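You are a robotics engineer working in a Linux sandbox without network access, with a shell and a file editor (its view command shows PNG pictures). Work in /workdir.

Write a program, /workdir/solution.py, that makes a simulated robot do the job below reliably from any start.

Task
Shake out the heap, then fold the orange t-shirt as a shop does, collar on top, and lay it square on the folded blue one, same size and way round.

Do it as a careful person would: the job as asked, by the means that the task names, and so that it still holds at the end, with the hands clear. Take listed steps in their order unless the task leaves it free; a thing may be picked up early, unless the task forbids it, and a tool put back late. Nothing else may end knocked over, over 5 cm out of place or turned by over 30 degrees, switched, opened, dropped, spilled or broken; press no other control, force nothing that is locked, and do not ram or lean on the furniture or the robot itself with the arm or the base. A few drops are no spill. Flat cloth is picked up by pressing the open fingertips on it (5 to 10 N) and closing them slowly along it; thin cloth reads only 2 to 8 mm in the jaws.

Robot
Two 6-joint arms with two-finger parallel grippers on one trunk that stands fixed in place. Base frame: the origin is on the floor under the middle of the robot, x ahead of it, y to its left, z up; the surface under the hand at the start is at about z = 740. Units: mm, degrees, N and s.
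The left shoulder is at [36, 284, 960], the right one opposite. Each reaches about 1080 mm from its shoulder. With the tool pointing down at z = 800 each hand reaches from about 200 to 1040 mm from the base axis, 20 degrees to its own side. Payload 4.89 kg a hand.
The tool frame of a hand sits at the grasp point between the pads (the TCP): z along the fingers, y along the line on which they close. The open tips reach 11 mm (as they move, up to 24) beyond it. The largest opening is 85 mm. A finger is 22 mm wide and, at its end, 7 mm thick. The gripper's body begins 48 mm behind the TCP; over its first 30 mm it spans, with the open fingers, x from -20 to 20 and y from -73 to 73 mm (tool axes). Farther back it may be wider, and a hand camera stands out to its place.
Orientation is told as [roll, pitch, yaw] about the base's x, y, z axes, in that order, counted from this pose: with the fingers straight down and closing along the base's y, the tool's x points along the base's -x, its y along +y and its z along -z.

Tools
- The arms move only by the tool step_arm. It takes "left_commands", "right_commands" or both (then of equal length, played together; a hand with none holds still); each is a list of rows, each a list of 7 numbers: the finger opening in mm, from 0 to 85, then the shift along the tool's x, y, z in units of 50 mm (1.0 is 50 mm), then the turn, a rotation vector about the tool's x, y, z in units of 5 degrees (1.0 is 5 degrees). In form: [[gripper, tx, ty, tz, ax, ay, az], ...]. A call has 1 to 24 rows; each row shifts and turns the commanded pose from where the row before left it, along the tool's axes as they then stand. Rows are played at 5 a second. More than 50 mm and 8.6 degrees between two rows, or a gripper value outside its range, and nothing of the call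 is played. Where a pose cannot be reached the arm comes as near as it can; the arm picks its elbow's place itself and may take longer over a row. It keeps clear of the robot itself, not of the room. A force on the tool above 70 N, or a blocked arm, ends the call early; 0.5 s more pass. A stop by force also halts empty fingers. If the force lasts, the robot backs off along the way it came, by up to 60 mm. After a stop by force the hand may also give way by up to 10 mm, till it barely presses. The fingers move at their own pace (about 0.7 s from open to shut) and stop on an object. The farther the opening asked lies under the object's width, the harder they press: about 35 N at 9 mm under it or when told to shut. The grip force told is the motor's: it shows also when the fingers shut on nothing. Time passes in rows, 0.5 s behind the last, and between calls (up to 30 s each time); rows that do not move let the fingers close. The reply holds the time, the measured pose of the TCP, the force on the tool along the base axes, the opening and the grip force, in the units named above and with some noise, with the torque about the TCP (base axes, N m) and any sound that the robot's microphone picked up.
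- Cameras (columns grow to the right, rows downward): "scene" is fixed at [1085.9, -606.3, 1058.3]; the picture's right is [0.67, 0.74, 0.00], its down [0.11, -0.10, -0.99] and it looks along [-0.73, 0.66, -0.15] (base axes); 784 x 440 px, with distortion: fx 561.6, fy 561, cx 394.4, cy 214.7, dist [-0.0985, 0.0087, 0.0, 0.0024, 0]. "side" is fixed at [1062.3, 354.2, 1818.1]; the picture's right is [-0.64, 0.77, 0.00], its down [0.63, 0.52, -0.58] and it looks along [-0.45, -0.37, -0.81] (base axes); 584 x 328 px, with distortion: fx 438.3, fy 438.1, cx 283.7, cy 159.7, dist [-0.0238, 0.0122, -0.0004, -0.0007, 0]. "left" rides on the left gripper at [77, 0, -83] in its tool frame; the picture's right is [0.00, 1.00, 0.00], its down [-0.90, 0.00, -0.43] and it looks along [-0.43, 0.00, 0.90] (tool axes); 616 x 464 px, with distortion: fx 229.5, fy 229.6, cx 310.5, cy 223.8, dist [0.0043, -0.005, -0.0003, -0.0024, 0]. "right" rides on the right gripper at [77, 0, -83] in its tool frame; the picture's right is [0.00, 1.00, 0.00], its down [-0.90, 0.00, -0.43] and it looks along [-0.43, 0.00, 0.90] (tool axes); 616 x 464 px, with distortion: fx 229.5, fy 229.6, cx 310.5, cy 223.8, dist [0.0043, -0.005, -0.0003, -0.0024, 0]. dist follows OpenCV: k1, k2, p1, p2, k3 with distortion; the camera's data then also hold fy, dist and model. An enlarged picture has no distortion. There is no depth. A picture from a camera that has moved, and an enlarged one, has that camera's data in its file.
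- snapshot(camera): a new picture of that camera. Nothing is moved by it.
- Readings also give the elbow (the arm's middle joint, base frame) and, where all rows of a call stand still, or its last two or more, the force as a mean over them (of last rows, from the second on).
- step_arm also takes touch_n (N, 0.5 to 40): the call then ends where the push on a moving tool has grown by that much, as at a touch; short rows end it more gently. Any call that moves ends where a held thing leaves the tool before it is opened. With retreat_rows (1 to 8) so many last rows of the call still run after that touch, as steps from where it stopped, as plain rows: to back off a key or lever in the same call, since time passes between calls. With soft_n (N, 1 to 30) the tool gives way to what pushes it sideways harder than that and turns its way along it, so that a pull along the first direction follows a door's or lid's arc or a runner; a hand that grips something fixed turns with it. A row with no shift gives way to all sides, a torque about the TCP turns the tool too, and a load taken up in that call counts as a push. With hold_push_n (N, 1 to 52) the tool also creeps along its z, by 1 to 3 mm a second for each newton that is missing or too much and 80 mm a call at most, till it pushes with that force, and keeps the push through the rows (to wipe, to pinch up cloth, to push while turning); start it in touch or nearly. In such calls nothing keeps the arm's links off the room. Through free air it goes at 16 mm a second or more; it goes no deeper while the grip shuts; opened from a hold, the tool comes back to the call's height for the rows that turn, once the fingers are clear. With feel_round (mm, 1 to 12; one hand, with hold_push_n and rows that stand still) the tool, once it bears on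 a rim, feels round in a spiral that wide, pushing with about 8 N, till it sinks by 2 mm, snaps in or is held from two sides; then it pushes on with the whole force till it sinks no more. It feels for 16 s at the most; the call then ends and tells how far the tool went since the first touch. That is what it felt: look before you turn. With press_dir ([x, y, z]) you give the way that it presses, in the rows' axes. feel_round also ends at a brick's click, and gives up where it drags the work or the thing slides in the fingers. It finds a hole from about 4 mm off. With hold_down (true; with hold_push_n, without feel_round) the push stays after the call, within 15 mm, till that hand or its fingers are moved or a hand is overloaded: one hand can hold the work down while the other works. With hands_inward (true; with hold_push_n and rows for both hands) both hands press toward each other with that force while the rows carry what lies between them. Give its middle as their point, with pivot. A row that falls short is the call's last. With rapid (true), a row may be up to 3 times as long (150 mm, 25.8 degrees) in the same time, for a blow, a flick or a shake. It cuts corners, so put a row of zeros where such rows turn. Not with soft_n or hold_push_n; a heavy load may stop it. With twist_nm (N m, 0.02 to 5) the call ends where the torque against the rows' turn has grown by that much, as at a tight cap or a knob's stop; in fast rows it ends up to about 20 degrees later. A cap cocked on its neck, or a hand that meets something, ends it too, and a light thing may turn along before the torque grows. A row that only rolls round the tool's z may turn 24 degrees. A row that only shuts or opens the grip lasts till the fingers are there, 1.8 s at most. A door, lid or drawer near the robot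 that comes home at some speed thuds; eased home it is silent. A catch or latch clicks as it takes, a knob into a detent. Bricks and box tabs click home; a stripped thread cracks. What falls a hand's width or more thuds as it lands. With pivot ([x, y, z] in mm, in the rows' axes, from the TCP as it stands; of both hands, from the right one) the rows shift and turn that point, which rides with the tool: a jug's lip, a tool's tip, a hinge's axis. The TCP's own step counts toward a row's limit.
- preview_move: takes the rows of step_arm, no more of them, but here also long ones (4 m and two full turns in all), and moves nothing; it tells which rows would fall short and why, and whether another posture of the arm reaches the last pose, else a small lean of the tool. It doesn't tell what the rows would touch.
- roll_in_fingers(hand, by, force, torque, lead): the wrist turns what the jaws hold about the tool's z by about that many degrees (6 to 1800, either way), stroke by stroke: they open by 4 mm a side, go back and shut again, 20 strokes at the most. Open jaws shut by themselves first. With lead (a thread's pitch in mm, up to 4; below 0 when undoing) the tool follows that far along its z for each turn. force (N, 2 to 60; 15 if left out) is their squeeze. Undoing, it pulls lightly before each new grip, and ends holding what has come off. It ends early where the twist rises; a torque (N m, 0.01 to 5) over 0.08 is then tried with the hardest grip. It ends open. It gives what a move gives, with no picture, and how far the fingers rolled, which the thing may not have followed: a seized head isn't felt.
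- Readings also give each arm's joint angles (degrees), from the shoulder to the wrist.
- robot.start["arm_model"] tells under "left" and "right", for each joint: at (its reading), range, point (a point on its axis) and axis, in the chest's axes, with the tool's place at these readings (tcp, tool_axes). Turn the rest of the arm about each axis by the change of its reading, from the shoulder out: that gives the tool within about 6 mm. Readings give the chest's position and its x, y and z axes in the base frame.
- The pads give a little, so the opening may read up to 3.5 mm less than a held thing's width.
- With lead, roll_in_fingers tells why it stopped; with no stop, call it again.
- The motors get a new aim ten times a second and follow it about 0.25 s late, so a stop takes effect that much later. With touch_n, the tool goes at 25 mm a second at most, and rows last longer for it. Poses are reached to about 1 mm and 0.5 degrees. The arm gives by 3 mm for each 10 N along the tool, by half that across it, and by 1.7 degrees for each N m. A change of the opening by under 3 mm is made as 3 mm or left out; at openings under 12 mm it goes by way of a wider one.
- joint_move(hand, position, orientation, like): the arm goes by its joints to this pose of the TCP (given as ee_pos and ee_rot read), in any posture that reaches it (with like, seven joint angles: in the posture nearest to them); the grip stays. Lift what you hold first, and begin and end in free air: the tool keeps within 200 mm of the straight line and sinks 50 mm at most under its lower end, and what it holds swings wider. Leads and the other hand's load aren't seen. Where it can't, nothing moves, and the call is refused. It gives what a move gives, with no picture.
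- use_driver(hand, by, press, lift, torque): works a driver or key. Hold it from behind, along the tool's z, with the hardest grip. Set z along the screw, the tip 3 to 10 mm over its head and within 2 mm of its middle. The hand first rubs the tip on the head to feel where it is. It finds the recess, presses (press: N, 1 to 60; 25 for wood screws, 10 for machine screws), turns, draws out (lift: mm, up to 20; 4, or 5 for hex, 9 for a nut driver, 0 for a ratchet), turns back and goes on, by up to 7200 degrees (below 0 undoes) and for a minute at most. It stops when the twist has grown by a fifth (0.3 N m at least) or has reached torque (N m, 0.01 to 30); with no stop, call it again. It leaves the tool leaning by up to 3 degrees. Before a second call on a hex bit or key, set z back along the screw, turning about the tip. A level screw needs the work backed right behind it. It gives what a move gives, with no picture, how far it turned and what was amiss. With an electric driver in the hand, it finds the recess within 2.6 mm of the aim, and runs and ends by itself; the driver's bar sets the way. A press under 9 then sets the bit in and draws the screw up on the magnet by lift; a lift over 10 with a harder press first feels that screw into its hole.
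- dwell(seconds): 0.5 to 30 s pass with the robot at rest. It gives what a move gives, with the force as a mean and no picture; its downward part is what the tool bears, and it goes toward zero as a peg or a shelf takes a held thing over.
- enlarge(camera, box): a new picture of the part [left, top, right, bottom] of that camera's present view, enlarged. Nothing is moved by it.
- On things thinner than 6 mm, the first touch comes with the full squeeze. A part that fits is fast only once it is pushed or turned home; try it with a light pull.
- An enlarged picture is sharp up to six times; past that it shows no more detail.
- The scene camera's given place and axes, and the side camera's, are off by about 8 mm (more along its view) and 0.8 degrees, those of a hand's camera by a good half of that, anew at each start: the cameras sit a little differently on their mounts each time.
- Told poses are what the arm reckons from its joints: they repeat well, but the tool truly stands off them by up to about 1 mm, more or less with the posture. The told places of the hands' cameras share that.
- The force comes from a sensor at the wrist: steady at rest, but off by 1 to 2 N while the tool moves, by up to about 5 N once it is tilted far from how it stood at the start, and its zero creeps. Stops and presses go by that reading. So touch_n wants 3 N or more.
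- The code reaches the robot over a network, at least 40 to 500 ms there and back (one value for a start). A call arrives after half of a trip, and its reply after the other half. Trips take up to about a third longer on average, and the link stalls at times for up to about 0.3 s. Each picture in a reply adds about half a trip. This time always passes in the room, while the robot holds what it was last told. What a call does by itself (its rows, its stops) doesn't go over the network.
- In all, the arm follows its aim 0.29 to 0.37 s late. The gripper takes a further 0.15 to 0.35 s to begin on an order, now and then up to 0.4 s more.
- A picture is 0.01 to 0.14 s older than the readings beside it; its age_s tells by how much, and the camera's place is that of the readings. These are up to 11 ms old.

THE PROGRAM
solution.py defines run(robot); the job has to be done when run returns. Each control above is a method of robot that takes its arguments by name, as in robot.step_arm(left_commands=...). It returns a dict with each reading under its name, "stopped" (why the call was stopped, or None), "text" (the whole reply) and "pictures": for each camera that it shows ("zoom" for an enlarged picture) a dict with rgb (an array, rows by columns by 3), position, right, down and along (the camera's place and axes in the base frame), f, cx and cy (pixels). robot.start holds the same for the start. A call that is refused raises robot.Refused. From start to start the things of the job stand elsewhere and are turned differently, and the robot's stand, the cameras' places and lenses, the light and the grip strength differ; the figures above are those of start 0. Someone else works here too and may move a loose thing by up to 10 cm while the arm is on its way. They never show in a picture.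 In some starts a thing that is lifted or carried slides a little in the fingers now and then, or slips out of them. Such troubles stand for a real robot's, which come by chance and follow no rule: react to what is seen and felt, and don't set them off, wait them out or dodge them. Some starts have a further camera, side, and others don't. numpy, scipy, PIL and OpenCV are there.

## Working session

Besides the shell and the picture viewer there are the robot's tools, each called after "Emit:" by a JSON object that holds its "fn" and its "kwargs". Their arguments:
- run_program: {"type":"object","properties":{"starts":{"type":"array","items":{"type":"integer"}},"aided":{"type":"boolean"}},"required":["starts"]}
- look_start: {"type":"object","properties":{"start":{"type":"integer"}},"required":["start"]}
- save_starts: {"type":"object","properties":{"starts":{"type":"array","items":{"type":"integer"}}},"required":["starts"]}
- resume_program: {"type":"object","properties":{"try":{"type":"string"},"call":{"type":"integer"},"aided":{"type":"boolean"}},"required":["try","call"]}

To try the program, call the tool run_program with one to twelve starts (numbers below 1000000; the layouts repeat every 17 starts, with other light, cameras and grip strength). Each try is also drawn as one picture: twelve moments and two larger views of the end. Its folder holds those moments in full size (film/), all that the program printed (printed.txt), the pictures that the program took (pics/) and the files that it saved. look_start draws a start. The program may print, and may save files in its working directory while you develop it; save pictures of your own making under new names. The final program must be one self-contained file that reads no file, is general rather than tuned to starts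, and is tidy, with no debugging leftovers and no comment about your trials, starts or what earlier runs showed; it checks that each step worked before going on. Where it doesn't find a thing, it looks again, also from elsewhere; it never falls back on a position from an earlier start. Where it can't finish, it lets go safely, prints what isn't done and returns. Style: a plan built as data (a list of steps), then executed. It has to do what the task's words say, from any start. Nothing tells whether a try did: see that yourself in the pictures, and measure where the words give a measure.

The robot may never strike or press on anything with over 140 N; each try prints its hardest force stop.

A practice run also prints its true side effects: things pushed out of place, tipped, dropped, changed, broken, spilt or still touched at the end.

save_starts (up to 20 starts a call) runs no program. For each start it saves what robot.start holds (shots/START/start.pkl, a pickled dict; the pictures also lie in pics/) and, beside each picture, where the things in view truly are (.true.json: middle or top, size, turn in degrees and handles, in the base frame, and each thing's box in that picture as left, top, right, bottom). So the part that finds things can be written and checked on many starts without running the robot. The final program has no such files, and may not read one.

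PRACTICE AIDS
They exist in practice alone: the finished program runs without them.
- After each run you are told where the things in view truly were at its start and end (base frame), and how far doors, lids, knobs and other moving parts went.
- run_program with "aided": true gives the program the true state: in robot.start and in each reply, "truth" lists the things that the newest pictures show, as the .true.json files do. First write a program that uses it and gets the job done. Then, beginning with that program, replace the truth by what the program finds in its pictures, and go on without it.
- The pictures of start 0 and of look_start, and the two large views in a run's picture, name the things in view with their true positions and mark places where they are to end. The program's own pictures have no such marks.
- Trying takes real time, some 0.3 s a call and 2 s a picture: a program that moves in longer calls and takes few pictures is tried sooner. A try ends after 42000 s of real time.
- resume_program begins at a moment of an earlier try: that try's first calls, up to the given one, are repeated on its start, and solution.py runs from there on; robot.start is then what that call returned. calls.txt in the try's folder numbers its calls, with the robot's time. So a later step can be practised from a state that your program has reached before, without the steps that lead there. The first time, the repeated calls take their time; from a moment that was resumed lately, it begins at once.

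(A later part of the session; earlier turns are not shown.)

```bash
cd /workdir; ls; ls s w runs | head -120; cat s/a_base.py
```

```text
pics
runs
s
shots
solution.py
start0
w
runs:
002_start4
003_start4
004_start10
004_start11
004_start13
004_start14
004_start15
004_start2
004_start3
004_start4
005_start10
005_start11
005_start14
005_start2
005_start3
005_start4
006_start10
006_start11
006_start14
006_start2
006_start3
006_start4
007_start0
007_start11
007_start15
007_start16
007_start4
007_start5
007_start7
007_start8
008_start0
008_start10
008_start14
008_start2
008_start3
008_start7
009_start10
010_start0
010_start10
010_start16
010_start2
010_start3
010_start7

s:
a_base.py
b_vision.py

w:
cam.py
common.py
dry.py
dry8.py
e1.py
e10.py
e2.py
e3.py
e4.py
e5.py
e8.py
e9p.py
heights.py
lib.py
looks.py
m0.jpg
m12.jpg
m16.jpg
m4.jpg
m8.jpg
map.py
mont.py
o.jpg
o1.py
o2.jpg
o2.py
sheet.py
t1.py
t2.py
t3.py
t4.py
t5.py
tops.py
vis.py
"""Shake out the orange t-shirt, fold it as a shop does and lay it square on the folded blue one.

The job is the list PLAN at the end of this file. Each step looks at the shirt, moves it with both
hands and checks the outcome. Lengths are in mm and angles in degrees; heights count from the table
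top, and a hand's place is that of its shut finger tips.
"""
import itertools
import math
from collections import namedtuple

import cv2
import numpy as np
from scipy.optimize import least_squares
from scipy.spatial.transform import Rotation

# The robot
SIDE = {"left": 1, "right": -1}
SHOULDER = {hand: np.array([60.0, 420.0 * side, 220.0]) for hand, side in SIDE.items()}
UPPER_ARM, FOREARM, WRIST_OFFSET, WRIST, HAND = 425.0, 392.0, 127.0, 100.0, 266.0
MOST_BENT, MOST_STRETCHED = 172.0, 808.0  # from the shoulder to the wrist
TIPS = 24.0  # the shut tips beyond the TCP
LENS = np.array([77.0, 0.0, -83.0 - TIPS])  # a hand's camera from the tips, in tool axes
CLEAR_ROWS = 258  # further down, the fingers stand in a hand camera's picture
OPEN, SHUT, EMPTY = 85.0, 0.0, 0.8  # openings; cloth in the jaws reads more than EMPTY
TABLE = 740.0  # the table's height over the floor, until it has been felt

# The shirt
HEM, LENGTH = 318.0, 425.0

UP = np.array([0.0, 0.0, 1.0])


class Missed(Exception):
    """A step could not take hold; the shirt lies as it did, so the step can be tried again."""


class Spoilt(Exception):
    """A step left the shirt in a state from which the job has to go back."""


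# ---------------------------------------------------------------- geometry

def vec(*values):
    return np.array(values, float)


def at(place, z):
    return vec(place[0], place[1], z)


def length(v):
    return float(np.linalg.norm(v))


def unit(v):
    return v / np.maximum(np.linalg.norm(v, axis=-1, keepdims=True), 1e-9)


def along(angle):
    return vec(math.cos(math.radians(angle)), math.sin(math.radians(angle)))


def heading(v):
    return math.degrees(math.atan2(v[1], v[0]))


def wrap(angle):
    return (angle + 180) % 360 - 180


def turned(rotation_vector):
    return cv2.Rodrigues(np.radians(rotation_vector))[0]


def turn_between(R, S):
    return Rotation.from_matrix(R.T @ S).as_rotvec(degrees=True)


def lean(R, toward, angle):
    """The tool R, leaned so that its fingers point toward a level direction."""
    return turned(angle * unit(vec(toward[1], -toward[0], 0))) @ R


def tool(yaw, pitch=0.0):
    """Fingers down, then pitched to point toward yaw; the jaws close across that direction."""
    return lean(turned(yaw * UP) @ np.diag([-1.0, 1.0, -1.0]), along(yaw), pitch)


class Frame:
    """Level axes: a runs along the heading, b to its left."""

    def __init__(self, origin, angle):
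        self.origin, self.heading = np.array(origin[:2], float), wrap(angle)
        self.ahead, self.left = along(angle), along(angle + 90)

    def point(self, a, b=0.0):
        return self.origin + a * self.ahead + b * self.left

    def local(self, points):
        return (points - self.origin) @ np.array([self.ahead, self.left]).T

    def moved(self, a=0.0, b=0.0, angle=0.0):
        return Frame(self.point(a, b), self.heading + angle)


# ---------------------------------------------------------------- what the arms can reach

def wrist_of(hand, p, R):
    """From the shoulder: the wrist's middle, its knuckle, and the normal of the arm's plane."""
    w = p - HAND * R[:, 2] - SHOULDER[hand]
    angle = math.atan2(w[1], w[0]) + SIDE[hand] * math.asin(min(WRIST_OFFSET / math.hypot(w[0], w[1]), 1))
    nx, ny = -math.sin(angle), math.cos(angle)
    x, y, z = R[:, 2]
    return w, w - WRIST * unit(vec(-z * ny, z * nx, x * ny - y * nx)), vec(nx, ny, 0)


def stretch(hand, p, R):
    _, knuckle, normal = wrist_of(hand, p, R)
    return length(knuckle + SIDE[hand] * WRIST_OFFSET * normal)


def reaches(hand, p, R):
    w, knuckle, _ = wrist_of(hand, p, R)
    within_last_joint = unit(w - knuckle) @ R[:, 0] < math.cos(math.radians(12))
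    return within_last_joint and MOST_BENT <= stretch(hand, p, R) <= MOST_STRETCHED


def within_reach(hand, p, R):
    """The pose itself if the arm is long enough for it; else leaned outward, and at last drawn in."""
    outward = unit(at(p - SHOULDER[hand], 0))
    best = (np.inf, R)
    for angle in range(66):
        S = lean(R, outward, angle)
        excess = stretch(hand, p, S) - MOST_STRETCHED
        if excess <= 0:
            return p, S
        best = min(best, (excess, S), key=lambda option: option[0])
    return p - best[0] * outward, best[1]


def arm_spheres(hand, p, R):
    w, knuckle, normal = wrist_of(hand, p, R)
    inward, ahead = -SIDE[hand] * normal, np.cross(normal, UP)
    end = knuckle - WRIST_OFFSET * inward
    d = length(end)
    bend = math.acos(np.clip((UPPER_ARM ** 2 + d * d - FOREARM ** 2) / (2 * UPPER_ARM * d), -1, 1))
    rise = math.atan2(end[2], end @ ahead) + bend
    elbow = UPPER_ARM * (math.cos(rise) * ahead + math.sin(rise) * UP)
    lens = p + R @ LENS - SHOULDER[hand]
    links = [(138 * inward, elbow + 138 * inward, 60), (elbow, end, 48), (end, knuckle, 52), (knuckle, w, 52),
             (w, w + 190 * R[:, 2], 48), (lens, lens, 35)]
    middles = np.vstack([np.linspace(a, b, 6) for a, b, _ in links])
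    return SHOULDER[hand] + middles, np.repeat([radius for _, _, radius in links], 6)


def gap(poses):
    """The least room between the two arms."""
    if len(poses) < 2:
        return np.inf
    (p, r), (q, s) = (arm_spheres(hand, *poses[hand][:2]) for hand in SIDE)
    return float((np.linalg.norm(p[:, None] - q, axis=2) - r[:, None] - s).min())


Grip = namedtuple("Grip", "place yaw pitch")
PINCH_LEANS = sorted(itertools.product(range(-45, 46, 15), range(-35, 36, 5)),
                     key=lambda option: 1.5 * abs(option[0]) + abs(option[1]))


def pinch_grips(wishes):
    """The grips nearest to the wished ones (hand: Grip) that the arms can take together, or None.

    The tool is only turned and pitched, so that both finger tips stay at one height."""
    for apart in (0, 8, 16, 24):
        grips = {}
        for hand, (place, yaw, pitch) in wishes.items():
            options = (Grip(place, yaw + turn, min(pitch + apart + more, 35)) for turn, more in PINCH_LEANS)
            grips[hand] = next((g for g in options if reaches(hand, at(place, 0), tool(g.yaw, g.pitch))), None)
        if any(g is None for g in grips.values()):
            return None
        if gap({hand: (at(g.place, 0), tool(g.yaw, g.pitch)) for hand, g in grips.items()}) > 35:
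            return grips
    return None


def facing(places, pitch=0.0):
    """Wishes for two hands at these places: the jaws close across the line between them."""
    yaw = heading(places["right"] - places["left"])
    return {"left": Grip(places["left"], yaw, pitch), "right": Grip(places["right"], yaw + 180, pitch)}
```

```bash
cd /workdir; cat s/b_vision.py
```

```text
# ---------------------------------------------------------------- pictures

def camera_axes(picture):
    return np.array([picture["right"], picture["down"], picture["along"]], float).T


def lens_of(picture):
    K = np.array([[picture["f"], 0, picture["cx"]], [0, picture.get("fy", picture["f"]), picture["cy"]], [0, 0, 1.0]])
    return K, np.zeros(5) if picture.get("dist") is None else np.array(picture["dist"], float)


def corrected(picture, error, table=0.0):
    """The picture with its camera put right by a mount error (shift, turn), its height counted from the table."""
    axes = camera_axes(picture)
    right, down, ahead = (axes @ turned(error[3:])).T
    position = vec(*picture["position"]) + axes @ error[:3] - table * UP
    return dict(picture, position=position, right=right, down=down, along=ahead)


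def pixels(picture, points):
    K, (k1, k2, p1, p2, k3) = lens_of(picture)
    q = (points - picture["position"]) @ camera_axes(picture)
    x, y = (np.clip(q[..., i] / np.maximum(q[..., 2], 1e-3), -3, 3) for i in (0, 1))
    r2 = x * x + y * y
    radial = 1 + k1 * r2 + k2 * r2 ** 2 + k3 * r2 ** 3
    u = K[0, 0] * (x * radial + 2 * p1 * x * y + p2 * (r2 + 2 * x * x)) + K[0, 2]
    v = K[1, 1] * (y * radial + p1 * (r2 + 2 * y * y) + 2 * p2 * x * y) + K[1, 2]
    return np.where(r2 < 3.2, u, -1e4).astype("f4"), v.astype("f4")


def mount_errors(shots):
    """How each hand's camera sits off its told place, from the points that pictures (hand, picture) share."""
    sift = cv2.SIFT_create(1500, contrastThreshold=0.015, enable_precise_upscale=True)
    found = []
    for _, picture in shots:
        keys, looks = sift.detectAndCompute(cv2.cvtColor(picture["rgb"], cv2.COLOR_RGB2GRAY), None)
        xy = cv2.undistortPoints(np.array([[key.pt] for key in keys]), *lens_of(picture))[:, 0]
        found.append((np.c_[xy, np.ones(len(xy))], looks))
    pairs = []
    for i, j in itertools.combinations(range(len(shots)), 2):
        nearest = cv2.BFMatcher().knnMatch(found[i][1], found[j][1], k=2)
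        good = [first for first, second in nearest if first.distance < 0.8 * second.distance]
        pairs.append((i, j, found[i][0][[m.queryIdx for m in good]], found[j][0][[m.trainIdx for m in good]]))

    def by_hand(errors):
        return dict(zip(SIDE, errors.reshape(2, 6)))

    def meetings(errors):
        """For each pair of rays: their miss in pixels, how far off and how high they meet, that height in pixels."""
        pictures = [corrected(picture, by_hand(errors)[hand]) for hand, picture in shots]
        rows = []
        for i, j, a, b in pairs:
            p, q = pictures[i], pictures[j]
            a, b, base = a @ camera_axes(p).T, b @ camera_axes(q).T, q["position"] - p["position"]
            normal = np.cross(a, b)
            size = np.maximum(np.linalg.norm(normal, axis=1), 1e-5)
            s, t = ((np.cross(base, ray) * normal).sum(1) / size ** 2 for ray in (b, a))
            scale = p["f"] / np.maximum(abs(s + t) / 2, 1)
            z = p["position"][2] + s * a[:, 2]
            rows.append(np.c_[normal @ base / size * scale, np.minimum(s, t), z, z * scale * size / (a * a).sum(1)])
        return np.vstack(rows).T

    def residuals(errors, true, floor):
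        miss, _, _, off_floor = meetings(errors)
        return np.r_[miss[true] / 0.8, off_floor[floor] / 1.6, errors / usual]

    errors, usual = np.zeros(12), np.tile([4, 4, 4, 0.45, 0.45, 0.45], 2)
    for gate in (8.0, 3.0, 1.5):
        miss, far, z, off_floor = meetings(errors)
        true = (abs(miss) < gate) & (far > 200) & (z > -150)
        floor = true & (abs(off_floor) < gate) & (z < 100)
        errors = least_squares(residuals, errors, loss="soft_l1", x_scale=usual, args=(true, floor)).x
    return by_hand(errors)


def morph(mask, operation, radius):
    disc = cv2.getStructuringElement(cv2.MORPH_ELLIPSE, (2 * int(radius) + 1,) * 2)
    return cv2.morphologyEx(mask.astype("u1"), operation, disc) > 0


def largest(mask):
    """The largest patch of a mask, with its holes filled."""
    rings = cv2.findContours(mask.astype("u1"), cv2.RETR_EXTERNAL, cv2.CHAIN_APPROX_NONE)[0]
    patch = np.zeros(mask.shape, "u1")
    if rings:
        cv2.drawContours(patch, [max(rings, key=cv2.contourArea)], 0, 1, -1)
    return patch > 0


class TopView:
    """A picture redrawn as a map of the level z around a middle, with its colours sorted."""

    def __init__(self, picture, middle, half, z, cell=1.0):
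        self.picture, self.corner, self.cell = picture, middle - half, cell
        steps = np.arange(0, 2 * half, cell)
        self.places = self.corner + np.stack(np.meshgrid(steps, steps), -1)
        rgb, self.seen = self.redrawn(picture, z)
        tone = np.log(cv2.GaussianBlur(rgb, (0, 0), 0.8) + 8)
        red, blue = tone[..., 0] - tone[..., 1], tone[..., 2] - tone[..., 1]
        self.orange = self.seen & (red > 0.3) & (red + blue > -0.13)
        self.blue = self.seen & (blue > 0.14) & (red < -0.08)
        self.table = self.seen & (red + blue < -0.18) & (red < -0.04)

    def redrawn(self, picture, z):
        u, v = pixels(picture, np.dstack([self.places, np.full(self.places.shape[:2], z)]))
        rows, columns = picture["rgb"].shape[:2]
        seen = (u > 0) & (u < columns - 1) & (v > 0) & (v < picture.get("clear_rows", rows) - 1)
        return cv2.remap(picture["rgb"], u, v, cv2.INTER_LINEAR).astype("f4"), seen

    def value(self, field, places):
        cells = np.rint((places - self.corner) / self.cell).astype(int).clip(0, len(field) - 1)
        return field[cells[..., 1], cells[..., 0]]

    def heights(self, other, levels):
        """For each cell, the level at which the grain of this picture and of another one agree best."""
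        def blur(field, size):
            return cv2.GaussianBlur(field, (0, 0), size / self.cell)

        def grain(picture, z):
            grey = np.log(self.redrawn(picture, z)[0] + 8).sum(2)
            return blur(grey, 1) - blur(grey, 5)

        def agreement(a, b):
            return blur(a * b, 7) / np.sqrt(blur(a * a, 7) * blur(b * b, 7) + 1e-12)

        return levels[np.argmax([agreement(grain(self.picture, z), grain(other, z)) for z in levels], 0)]


Corner = namedtuple("Corner", "place inward angle crispness index")


class Outline:
    """The outline of the largest patch of one colour in a top view; a print on the cloth belongs to it."""

    def __init__(self, view, colour):
        colour = morph(colour, cv2.MORPH_OPEN, 2)
        self.view = view
        self.mask = largest(colour | morph(largest(colour), cv2.MORPH_CLOSE, 14) & ~view.table)
        self.area = self.mask.sum() * view.cell ** 2
        if self.area < 5000:
            raise Missed("the cloth is not in view")
        self.print_area = (self.mask & ~morph(colour, cv2.MORPH_DILATE, 2)).sum() * view.cell ** 2
        self.whole = not (self.mask & morph(~np.pad(view.seen[1:-1, 1:-1], 1), cv2.MORPH_DILATE, 3)).any()
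        cells = cv2.findContours(self.mask.astype("u1"), cv2.RETR_EXTERNAL, cv2.CHAIN_APPROX_NONE)[0][0][::-1, 0]
        ring = view.corner + view.cell * (cells + np.roll(cells, 1, 0) + np.roll(cells, -1, 0)) / 3
        run = np.r_[0, np.linalg.norm(np.diff(ring, axis=0), axis=1).cumsum()]
        self.ring = np.stack([np.interp(np.arange(run[-1]), run, xy) for xy in ring.T], 1)  # anticlockwise, each mm
        self.middle = (self.ring.min(0) + self.ring.max(0)) / 2

    def extent(self, frame, near=0.0, within=np.inf):
        """From where to where the cloth reaches along the frame's a, within so much of b = near."""
        a, b = frame.local(self.ring).T
        a = a[abs(b - near) <= within]
        if not len(a):
            raise Spoilt("the cloth does not lie where it should")
        return vec(a.min(), a.max())

    def sides(self, frame, a, within=8.0):
        """The b of the cloth's right and left edge at this a."""
        return self.extent(frame.moved(angle=90), -a, within)

    def corners(self):
        """The outline's corners. Those of the garment are crisp; where it is only bent over they are round."""
        def opening(span):
            back, on = (unit(np.roll(self.ring, k, 0) - self.ring) for k in (span, -span))
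            angle = np.degrees(np.arctan2(on[:, 0] * back[:, 1] - on[:, 1] * back[:, 0], (on * back).sum(1))) % 360
            return angle, unit(back + on)

        (close, _), (wide, inward) = opening(7), opening(24)
        both = close + wide
        peaks = (wide < 135) & (both <= np.min([np.roll(both, k) for k in range(-20, 21)], 0))
        crisp = np.clip((150 - close) / 45, 0, 1) * np.clip((close - wide - 70) / -45, 0, 1)
        return [Corner(self.ring[i], inward[i], wide[i], crisp[i], i) for i in np.flatnonzero(peaks)]

    def hem(self):
        """A frame in the middle of the hem, heading away from the shirt, and the hem's length; or None.

        The hem is a straight edge of its length between two corners."""
        best, least = None, np.inf
        for p, q in itertools.permutations(self.corners(), 2):
            span = length(q.place - p.place)
            frame = Frame((p.place + q.place) / 2, heading(q.place - p.place) - 90)
            edge = np.roll(self.ring, -p.index, 0)[:(q.index - p.index) % len(self.ring)]
            bow = abs(frame.local(edge)[:, 0]).max()
            doubt = abs(span - HEM) / 30 + bow / 15 + (abs(p.angle - 90) + abs(q.angle - 90)) / 60
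            if HEM - 40 < span < HEM + 18 and bow < 22 and len(edge) < 1.15 * span and doubt < least:
                best, least = (frame, span), doubt
        return best

    def box(self):
        """The tightest box: a frame in its middle, heading along its longer sides, its length and width."""
        middle, size, angle = cv2.minAreaRect(self.ring.astype("f4"))
        return Frame(middle, angle if size[0] > size[1] else angle + 90), max(size), min(size)

    def collar_box(self):
        """The box of a folded shirt, heading to the collar: neck and shoulders leave that end less full."""
        frame, long, wide = self.box()
        a = frame.local(self.view.places[self.mask])[:, 0]
        fuller_ahead = (a > long / 2 - 22).sum() > (a < 22 - long / 2).sum()
        return frame.moved(angle=180 * fuller_ahead), long, wide
```

```bash
cd /workdir; cat w/lib.py; cat w/common.py; cat w/e10.py
```

```text
import time
import numpy as np
import cv2
from scipy.spatial.transform import Rotation as Rot

HANDS = ("left", "right")
UP = np.array([0.0, 0.0, 1.0])
TIP = 24.0
BASE = {"left": np.array([60., 420, 960]), "right": np.array([60., -420, 960])}
TZ = 740.


def P(*a):
    return np.array(a, float)


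def unit(v):
    return v / max(np.linalg.norm(v), 1e-9)


def heading(v):
    return float(np.degrees(np.arctan2(v[1], v[0])))


def along(deg):
    return P(np.cos(np.radians(deg)), np.sin(np.radians(deg)))


def wrap(a, period=360.0):
    return (a + period / 2) % period - period / 2


def tool(yaw=0.0, pitch=0.0, roll=0.0):
    return Rot.from_euler("xyz", [roll, pitch, yaw], degrees=True).as_matrix() @ np.diag([-1.0, 1.0, -1.0])


def lean(R, toward, deg):
    """Lean the tool so that its fingers point toward a horizontal direction."""
    return Rot.from_rotvec(np.radians(deg) * unit(P(toward[1], -toward[0], 0))).as_matrix() @ R


def tip(w):
    return 24.0 - 57.0 * (1 - np.sqrt(1 - ((w / 2 - 6) / 57.0) ** 2))


def stretch(h, p, R):
    """Distance from shoulder to wrist for finger tips at p."""
    w = p - (242 + TIP) * R[:, 2] - BASE[h]
    d = max(np.hypot(w[0], w[1]), 128)
    a = np.arctan2(w[1], w[0]) + np.arcsin(127 / d) * (1 if h == "left" else -1)
    n = P(-np.sin(a), np.cos(a), 0)
    c = w - 100 * unit(np.cross(R[:, 2], n))
    return float(np.linalg.norm(c - (c @ n) * n))


def fit(h, p, R, limit=808):
    for deg in range(0, 61):
        S = lean(R, p - BASE[h], deg)
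        if stretch(h, p, S) <= limit:
            return S
    return S


class Bot:
    def __init__(self, robot):
        self.robot = robot
        self.r = robot.start
        self.grip = {h: (85.0 if self.r[h + "_grip_width"] > 80 else 0.0 if self.r[h + "_grip_width"] < 15 else self.r[h + "_grip_width"]) for h in HANDS}
        self.aim = {h: self.measured(h) for h in HANDS}
        self.want = {h: self.aim[h][1] for h in HANDS}
        self.t0 = time.time()

    def measured(self, h):
        a = self.r[h + "_ee_rot"]
        R = tool(a[2], a[1], a[0])
        return P(*self.r[h + "_ee_pos"]) + TIP * R[:, 2], R

    def pos(self, h):
        return self.aim[h][0].copy()

    def log(self, tag):
        r = self.r
        out = f"[{tag}] wall {time.time()-self.t0:.0f} t {r['time_s']} {(r.get('stopped') or '')[:90]}\n"
        for h in HANDS:
            out += f"    {h[0]} {np.round(self.measured(h)[0]).astype(int).tolist()} {np.round(r[h + '_ee_rot']).astype(int).tolist()} F {np.round(r[h + '_wrist_force']).astype(int).tolist()} w {r[h + '_grip_width']} {r[h + '_finger_force']}"
        out += "\n"
        t = self.truth()
        if t:
            out += f"    T {np.array(t['own_corners']).astype(int).tolist()} neck {np.array(t['neck']).astype(int).tolist()} open {t['lies_open']} top {t['top_z']}\n"
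        open('log.txt', 'a').write(out)

    def note(self, *a):
        open('log.txt', 'a').write(' '.join(str(x) for x in a) + '\n')

    def truth(self, name='orange'):
        for t in self.r.get('truth') or []:
            if t['name'].startswith(name):
                return t

    def play(self, poses, **kw):
        rows = {}
        for h, seq in poses.items():
            p, R = self.aim[h]
            p = p - TIP * R[:, 2]
            out = []
            for q, S, g in seq:
                q = q - TIP * S[:, 2]
                out.append([g, *(R.T @ (q - p) / 50.0), *(Rot.from_matrix(R.T @ S).as_rotvec(degrees=True) / 5.0)])
                p, R = q, S
            rows[h + "_commands"] = [[float(v) for v in o] for o in out]
        self.r = self.robot.step_arm(**rows, **kw)
        ok = not self.r.get('stopped')
        for h, seq in poses.items():
            self.grip[h] = seq[-1][2]
            self.aim[h] = seq[-1][:2]
            if np.linalg.norm(self.measured(h)[0] - self.aim[h][0]) > 12:
                ok = False
        if not ok:
            self.note('!!', self.r['text'][:60], [l for l in self.r['text'].split('\n') if 'row' in l])
            for h in poses:
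                self.aim[h] = self.measured(h)
        return ok

    def move(self, paths, step=48.0, turn=8.4, **kw):
        """paths: hand -> list of (p, R, grip[, step]) way points, passed together; None keeps a value."""
        cur = {h: (self.aim[h][0], self.want[h], self.grip[h]) for h in paths}
        last = dict(self.aim)
        seq = {h: [] for h in paths}
        rapid = kw.get('rapid', False)
        for i in range(len(next(iter(paths.values())))):
            legs = {}; st = step
            for h in paths:
                q, S, g, *more = paths[h][i]
                st = more[0] if more else st
                p, R, g0 = cur[h]
                cur[h] = (p if q is None else P(*q), R if S is None else S, g0 if g is None else g)
                legs[h] = (p, R, Rot.from_matrix(R.T @ cur[h][1]).as_rotvec())
            for n in range(1, 200):
                new = {}; good = True
                for h, (p, R, w) in legs.items():
                    new[h] = []; a, A = last[h]
                    for k in range(1, n + 1):
                        q = p + (cur[h][0] - p) * k / n
                        S = fit(h, q, R @ Rot.from_rotvec(w * k / n).as_matrix())
                        if np.linalg.norm(q - TIP * S[:, 2] - a + TIP * A[:, 2]) > st or np.degrees(Rot.from_matrix(A.T @ S).magnitude()) > turn * (3 if rapid else 1):
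                            good = False; break
                        new[h].append((q, S, cur[h][2])); a, A = q, S
                    if not good: break
                if good: break
            for h in paths:
                seq[h] += new[h]; last[h] = new[h][-1][:2]
        for h in paths:
            self.want[h] = cur[h][1]
        n = len(next(iter(seq.values())))
        for i in range(0, n, 24):
            if not self.play({h: s[i:i + 24] for h, s in seq.items()}, **kw):
                return False
        return True

    def snap(self, cam):
        return self.robot.snapshot(camera=cam)['pictures'][cam]

    def width(self, h):
        return self.r[h + '_grip_width']


def at(p, z):
    return P(p[0], p[1], TZ + z)


def pinch(b, spots, w=40, press=1.0, high=130):
    ok = b.move({h: [(at(p, high), tool(y), w, 140), (at(p, 35), None, w, 60), (at(p, 10), None, w, 48), (at(p, tip(w) - TIP - press), None, w, 48), (at(p, -press), None, 0, 48), (None, None, 0)] for h, (p, y) in spots.items()}, rapid=True)
    b.log('pinch')
    return all(b.width(h) > 1 for h in spots)


def top(b, h, c, zoom=True):
    o = 'left' if h == 'right' else 'right'
    park = P(400, 330 if o == 'left' else -520, 1100)
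    b.move({h: [(b.pos(h) + 60 * UP, None, 85), (P(c[0] + 40, c[1], 1240), tool(0, 10), 85)], o: [(b.pos(o) + 60 * UP, None, 85), (park, tool(0), 85)]}, step=140, rapid=True)
    b.log('top')
    b.robot.enlarge(camera=h, box=[150, 10, 470, 270])

import pickle
KEYS = {}
SIDE = {"left": 1, "right": -1}


def upright(h, p, yaw, toe=0.0):
    for deg in sorted(range(-45, 46), key=lambda d: abs(d - toe)):
        R = lean(tool(yaw), along(yaw), deg)
        if stretch(h, p, R) <= 798:
            return R
    return lean(tool(yaw), along(yaw), toe)


def view_pose(h, c, height):
    d = unit(c[:2] - BASE[h][:2])
    for back in range(0, 500, 15):
        R = lean(tool(heading(d)), d, np.degrees(np.arctan2(back, height)) - 7.5)
        p = at(c[:2] - back * d, height) - R @ P(77, 0, -83 - TIP)
        if stretch(h, p, R) <= 790:
            break
    return p, R


def park(h):
    return P(420, 600 * SIDE[h], 1160), tool(0)


def look(b, c, half=300, height=640, z=745, hand=None):
    h = hand or min(HANDS, key=lambda k: abs(np.linalg.norm(c[:2] - BASE[k][:2]) - 520))
    goal = {k: view_pose(k, c, height) if k == h else park(k) for k in HANDS}
    p, R = goal[h]
    b.move({k: [(at(b.pos(k), max(b.pos(k)[2] - TZ, 170)), None, None), (goal[k][0] + 0.2 * height * R[:, 1], goal[k][1], 85), (None, None, 85)] for k in HANDS}, step=140, rapid=True)
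    second = shoot(b, h, c, half, z)
    b.move({h: [(p, R, 85), (None, None, 85)]}, step=140, rapid=True)
    pic = shoot(b, h, c, half, z)
    b.log('look')
    b.saved.append(dict(pic, second=second)); pickle.dump(b.saved, open('looks.pkl', 'wb'))
    return Plan(pic, c, half, 1.0, z)


def shoot(b, h, c, half, z):
    p, R = b.measured(h)
    cam = dict(b.cams[h], position=p + R @ P(77, 0, -83 - TIP), right=R[:, 1], down=R @ P(-0.903, 0, -0.43), along=R @ P(-0.43, 0, 0.903))
    u, v = pixels(cam, np.array([P(*(c[:2] + half * along(a)), z) for a in range(0, 360, 15)]))
    box = [int(max(u.min(), 0)), int(max(v.min(), 0)), int(min(u.max(), 615)), int(min(v.max(), 260))]
    return corrected(b.robot.enlarge(camera=h, box=box)['pictures']['zoom'], b.err[h])


def survey(b):
    shots = [(h, b.robot.start['pictures'][h]) for h in HANDS]
    b.cams = dict(shots); b.saved = []
    for (x, y, z), yaw, pitch in [((480, 230, 1230), -75, 0), ((400, 300, 1150), 50, 0), ((560, 220, 1250), 0, 8)]:
        b.move({h: [(P(x, s * y - 60, z), tool(s * yaw, pitch), 85), (None, None, 85)] for h, s in SIDE.items()}, step=140, rapid=True)
        shots += [(h, b.snap(h)) for h in HANDS]
    b.err = mount_errors(shots)
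    pickle.dump(shots, open('survey.pkl', 'wb'))


def grab(b, spots, w=35, low=-1.0, push=None, high=110):
    """spots: hand -> (xy, yaw, toe)"""
    Rs = {h: upright(h, at(p, 0), yaw, toe) for h, (p, yaw, toe) in spots.items()}
    lift = {h: 11 * abs(Rs[h][2, 0]) * 0.7 for h in spots}
    way = {h: [(at(p, high), Rs[h], w, 140), (at(p, 45), None, w, 60), (at(p, low + lift[h] + 11), None, w, 48), (at(p, tip(w) - TIP + low + lift[h]), None, w, 48)] for h, (p, _, _) in spots.items()}
    idle = [h for h in HANDS if h not in spots]
    if idle: b.move({h: [(*park(h), None)] for h in idle}, step=140, rapid=True)
    if push is None:
        b.move({h: way[h] + [(at(spots[h][0], low + lift[h]), None, 0, 48), (None, None, 0)] for h in spots}, rapid=True)
    else:
        b.move(way, rapid=True); b.log('down')
        b.move({h: [(None, None, w)] * 5 for h in spots}, hold_push_n=push); b.log('held')
        for h in spots: b.aim[h] = (b.measured(h)[0] + 0.3 * push * b.aim[h][1][:, 2], b.aim[h][1])
        b.move({h: [(None, None, 0)] * 2 for h in spots})
    b.log('pinch')


def frame(b):
    T = b.truth(); oc = np.array(T['own_corners'])[:, :2]
    o = (oc[0] + oc[1]) / 2
    f = unit(oc[0] - oc[1]); e = P(f[1], -f[0])
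    if e @ (P(*T['neck'][:2]) - o) > 0: e = -e
    f = P(-e[1], e[0])
    b.note('   frame', np.round(o), round(heading(e)), 'ab', [np.round([(q - o) @ e, (q - o) @ f]).astype(int).tolist() for q in [*oc, P(*T['neck'][:2])]])
    return o, e, f, oc


def extent(b, plan, o, e):
    m = largest(opened(plan.orange(), 2)); q = (plan.xy[m] - o) @ np.array([e, P(-e[1], e[0])]).T
    b.note('   extent a', q[:, 0].min().round(), q[:, 0].max().round(), 'b', [(a, *np.round([s.min(), s.max()]).astype(int).tolist()) for a in range(-390, 0, 60) for s in [q[abs(q[:, 0] - a) < 2, 1]] if len(s)])
    return q



def turn_over(b, jobs, k=0.9, z1=14, roll=30, w=28, n=6, wipe=0, step=48):
    """jobs: hand -> (from, to)"""
    paths = {}
    for h, (a, c) in jobs.items():
        R0 = b.want[h]; d = unit(c - a); D = np.linalg.norm(c - a); z = z1[h] if isinstance(z1, dict) else z1
        pts = [(at(a + (c - a) * (1 - np.cos(t)) / 2, k * D / 2 * np.sin(t) + z * t / np.pi), lean(R0, -d, roll * max(0, (t / np.pi - 0.3) / 0.7)), 0) for t in np.linspace(0, np.pi, n + 1)[1:]]
        p, R, _ = pts[-1]
        if wipe:
            S = lean(R0, -d, roll / 3)
            paths[h] = pts + [(None, None, w), (at(c + 15 * d, z - 2), S, w), (at(c + wipe * d, z - 3), S, w), (at(c + wipe * d, z + 60), S, w)]
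        else:
            paths[h] = pts + [(None, None, w), (p - 35 * R[:, 2], None, w), (p - 35 * R[:, 2] + 45 * UP, None, w)]
    b.move(paths, step=step); b.log('over')


PILE = {0: (786, 262, -45), 7: (837, 290, -43), 3: (474, 240, -1), 10: (395, 245, 1), 16: (877, 389, -44), 2: (429, 191, 5)}
FRAME = {0: (560, -110, 55), 7: (570, -85, 55), 3: (590, -140, 45), 10: (540, -130, 50), 16: (600, -20, 45), 2: (560, -160, 45)}
#        w inset u roll z1 open wipe
SIDEV = {0: (28, 13, 22, 30, 14, 28, 0), 7: (30, 6, 22, 40, 18, 34, 0), 3: (28, 13, 22, 30, 14, 22, 40),
         10: (30, 6, 22, 30, 14, 22, 40), 16: (28, 10, 22, 52, 30, 45, 0), 2: (24, 6, 45, 45, 22, 36, 0)}
HEMV = {0: (34, 8, 20, 30, 28, 0), 7: (34, 4, 30, 30, 36, 0), 3: (34, 12, 20, 28, 24, 45), 10: (34, 6, 20, 28, 24, 45), 16: (34, 8, 40, 40, 45, 0), 2: (28, 5, 25, 30, 36, 0)}


def run(robot):
    b = Bot(robot)
    c0 = b.truth()['centre']
    key = {(742, -9): 0, (768, -96): 7, (626, -50): 3, (556, -78): 10, (790, 21): 16, (621, -122): 2}[(round(c0[0]), round(c0[1]))]
    survey(b)
    look(b, P(*c0[:2]), 200, 420)
    c, h = P(*FRAME[key][:2]), FRAME[key][2]
    e, f = along(h), along(h + 90)
    oc = np.array(b.truth()['own_corners'])[:, :2]
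    l, r = oc[3], oc[2]; a = heading(r - l)
    if key in (7, 10, 2): l = l + 9 * along(a + 180 + 35)
    grab(b, {'left': (l, a, 0), 'right': (r, a + 180, 0)}, high=150, w=35 if key not in (7, 10, 2) else 28)

    def go(*w, **kw):
        return b.move({k: [(at(c + q[0] * e + s * q[2] * f, q[1]), lean(tool(h - 90 * s), e, q[4] if len(q) > 4 else 0), q[3] if len(q) > 3 else 0) for q in w] for k, s in SIDE.items()}, **kw)
    X, H = 60, 205
    go((X, 400, 195), step=80, rapid=True)
    go((X, 450, H), (X, 340, H), (X, 340, H), (X, 450, H), (X, 450, H), (X, 340, H), (X, 340, H), (X, 420, H), step=140, rapid=True); b.log('shake')
    x0 = -170 if key not in (0, 16) else -110
    go((x0 + 280, 330, H), (x0 + 100, 120, H), (x0, 12, H), (x0, 12, H, 45), (x0, 60, H + 20, 45)); b.log('lay')
    look(b, c)
    o, e1, f1, oc = frame(b)
    grab(b, {k: (o - 12 * e1 + s * 139 * f1, heading(e1) - 90 * s, 0) for k, s in SIDE.items()}, w=28)
    H = 139
    end = [(200, 4, H), (200, 4, H, 30), (204, 60, H, 30)]
    if key in (3, 7):
        go((-60, 200, H), (-170, 330, H), (90, 100, H), *end)
    elif key in (10, 2):
        go((-40, 180, H), (-150, 270, H), (-10, 200, H), (130, 70, H), *end)
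    else:
        go((-30, 230, H), (-200, 410, H), (-240, 410, H), (90, 100, H), *end)
    b.log('lay2')
    plan = look(b, c)
    o, e, f, oc = frame(b); q = extent(b, plan, o, e); h = heading(e)
    F = 92
    w, inset, u0, roll, z1, wo, wipe = SIDEV[key]
    for s in (-1, 1):
        vmax = (s * q[:, 1])[q[:, 0] < -200].max()
        band = q[(s * q[:, 1] > vmax - 20) & (q[:, 0] < -200)]
        us = -band[:, 0].mean(); vs = (s * q[abs(q[:, 0] + us) < 10, 1]).max() - inset - 4
        vh = (s * q[abs(q[:, 0] + u0) < 10, 1]).max() - inset
        b.note('   sleeve', vmax, vs, us, vh)
        def land(u, v): return o - u * e + s * v * f, o - u * e + s * (2 * F + 20 - v) * f
        jobs = {'left': land(u0, vh), 'right': land(us, vs)}
        grab(b, {'left': (jobs['left'][0], h + 180, 0), 'right': (jobs['right'][0], h, 0)}, w=w)
        turn_over(b, jobs, roll=roll, z1={'left': z1, 'right': z1 + (2 if s < 0 else 10)}, w=wo, wipe=wipe)
        plan = look(b, c); frame(b); q = extent(b, plan, o, e)
    a0, a1 = q[:, 0].min(), np.percentile(q[:, 0], 99.5)
    sel = q[q[:, 0] > a1 - 60, 1]; mid = (sel.min() + sel.max()) / 2
    L = 228
    fold = a0 + L
    w, inset, roll, z1, wo, wipe = HEMV[key]
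    ag = {s: q[abs(q[:, 1] - mid - s * 62) < 10, 0].max() - inset for s in (1, -1)}
    jobs = {k: (o + ag[s] * e + (mid + s * 62) * f, o + (2 * fold - ag[s] + 38) * e + (mid + s * 62) * f) for k, s in SIDE.items()}
    grab(b, {k: (jobs[k][0], h - 90 * s, 14) for k, s in SIDE.items()}, w=w, low=0.0)
    turn_over(b, jobs, k=0.85, z1=z1, n=8, roll=roll, w=wo, wipe=wipe)
    plan = look(b, o + (a0 + L / 2) * e, 220, 480, 755); frame(b); q = extent(b, plan, o, e)
    a1 = np.percentile(q[:, 0], 99.5)
    sel = q[q[:, 0] > a1 - 60, 1]; mid = (sel.min() + sel.max()) / 2
    g = o + (a1 - 13) * e + mid * f
    pc, ph = P(*PILE[key][:2]), PILE[key][2]; d = along(ph); df = along(ph + 90)
    toe = {'left': {10: -8, 2: 0}.get(key, 0), 'right': {16: 35, 7: 30, 10: 30}.get(key, 22)}
    Y = 64
    grab(b, {k: (g + s * Y * f, h - 90 * s, toe[k]) for k, s in SIDE.items()}, w=50, low=3.0)
    def W(p, z, hd, roll=0, w=0):
        out = {}
        for k, s in SIDE.items():
            q = at(p + s * Y * along(hd + 90), z)
            Rs = [lean(lean(tool(hd - 90 * s), along(hd - 90 * s), t), along(hd), roll * (k == 'left' or key not in (16, 7))) for t in range(toe[k], 64)]
            ok = [R for R in Rs if stretch(k, q, R) < 806]
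            out[k] = (q, ok[0] if ok and k == 'right' else Rs[0] if k == 'left' else Rs[-1], w)
        return out
    def run_(*ws, **kw): b.move({k: [w[k] for w in ws] for k in SIDE}, **kw)
    run_(W(g - 40 * e, 110, h), W(g - 130 * e, 210, h), W(g - 150 * e, 270, h)); b.log('lifted')
    T = {10: 0, 2: 10, 3: 10, 0: 25, 7: 15, 16: 0}[key]
    off = -25 * df if key == 16 else 0
    run_(W((g - 150 * e + pc + 150 * d) / 2, 290, (h + ph) / 2), W(pc + 160 * d + off, 290, ph), W(pc + 160 * d + off, 235, ph), W(pc + 20 * d, 190, ph, T)); b.log('over'); b.snap('scene')
    end = pc - 104 * d
    z = {10: 62, 2: 62, 3: 70, 0: 66, 7: 62, 16: 66}[key]
    run_(W(pc - 60 * d, 110, ph, T), W(end, z, ph, T), W(end, z, ph, T, 36), W(end - 18 * d, z + 14, ph, T, 36), W(end - 18 * d, 150, ph, T, 36)); b.log('laid')
    plan = look(b, pc, 220, 450, 805); frame(b); extent(b, plan, pc - 114 * d, -d)
    b.snap('scene'); b.snap('side')
```

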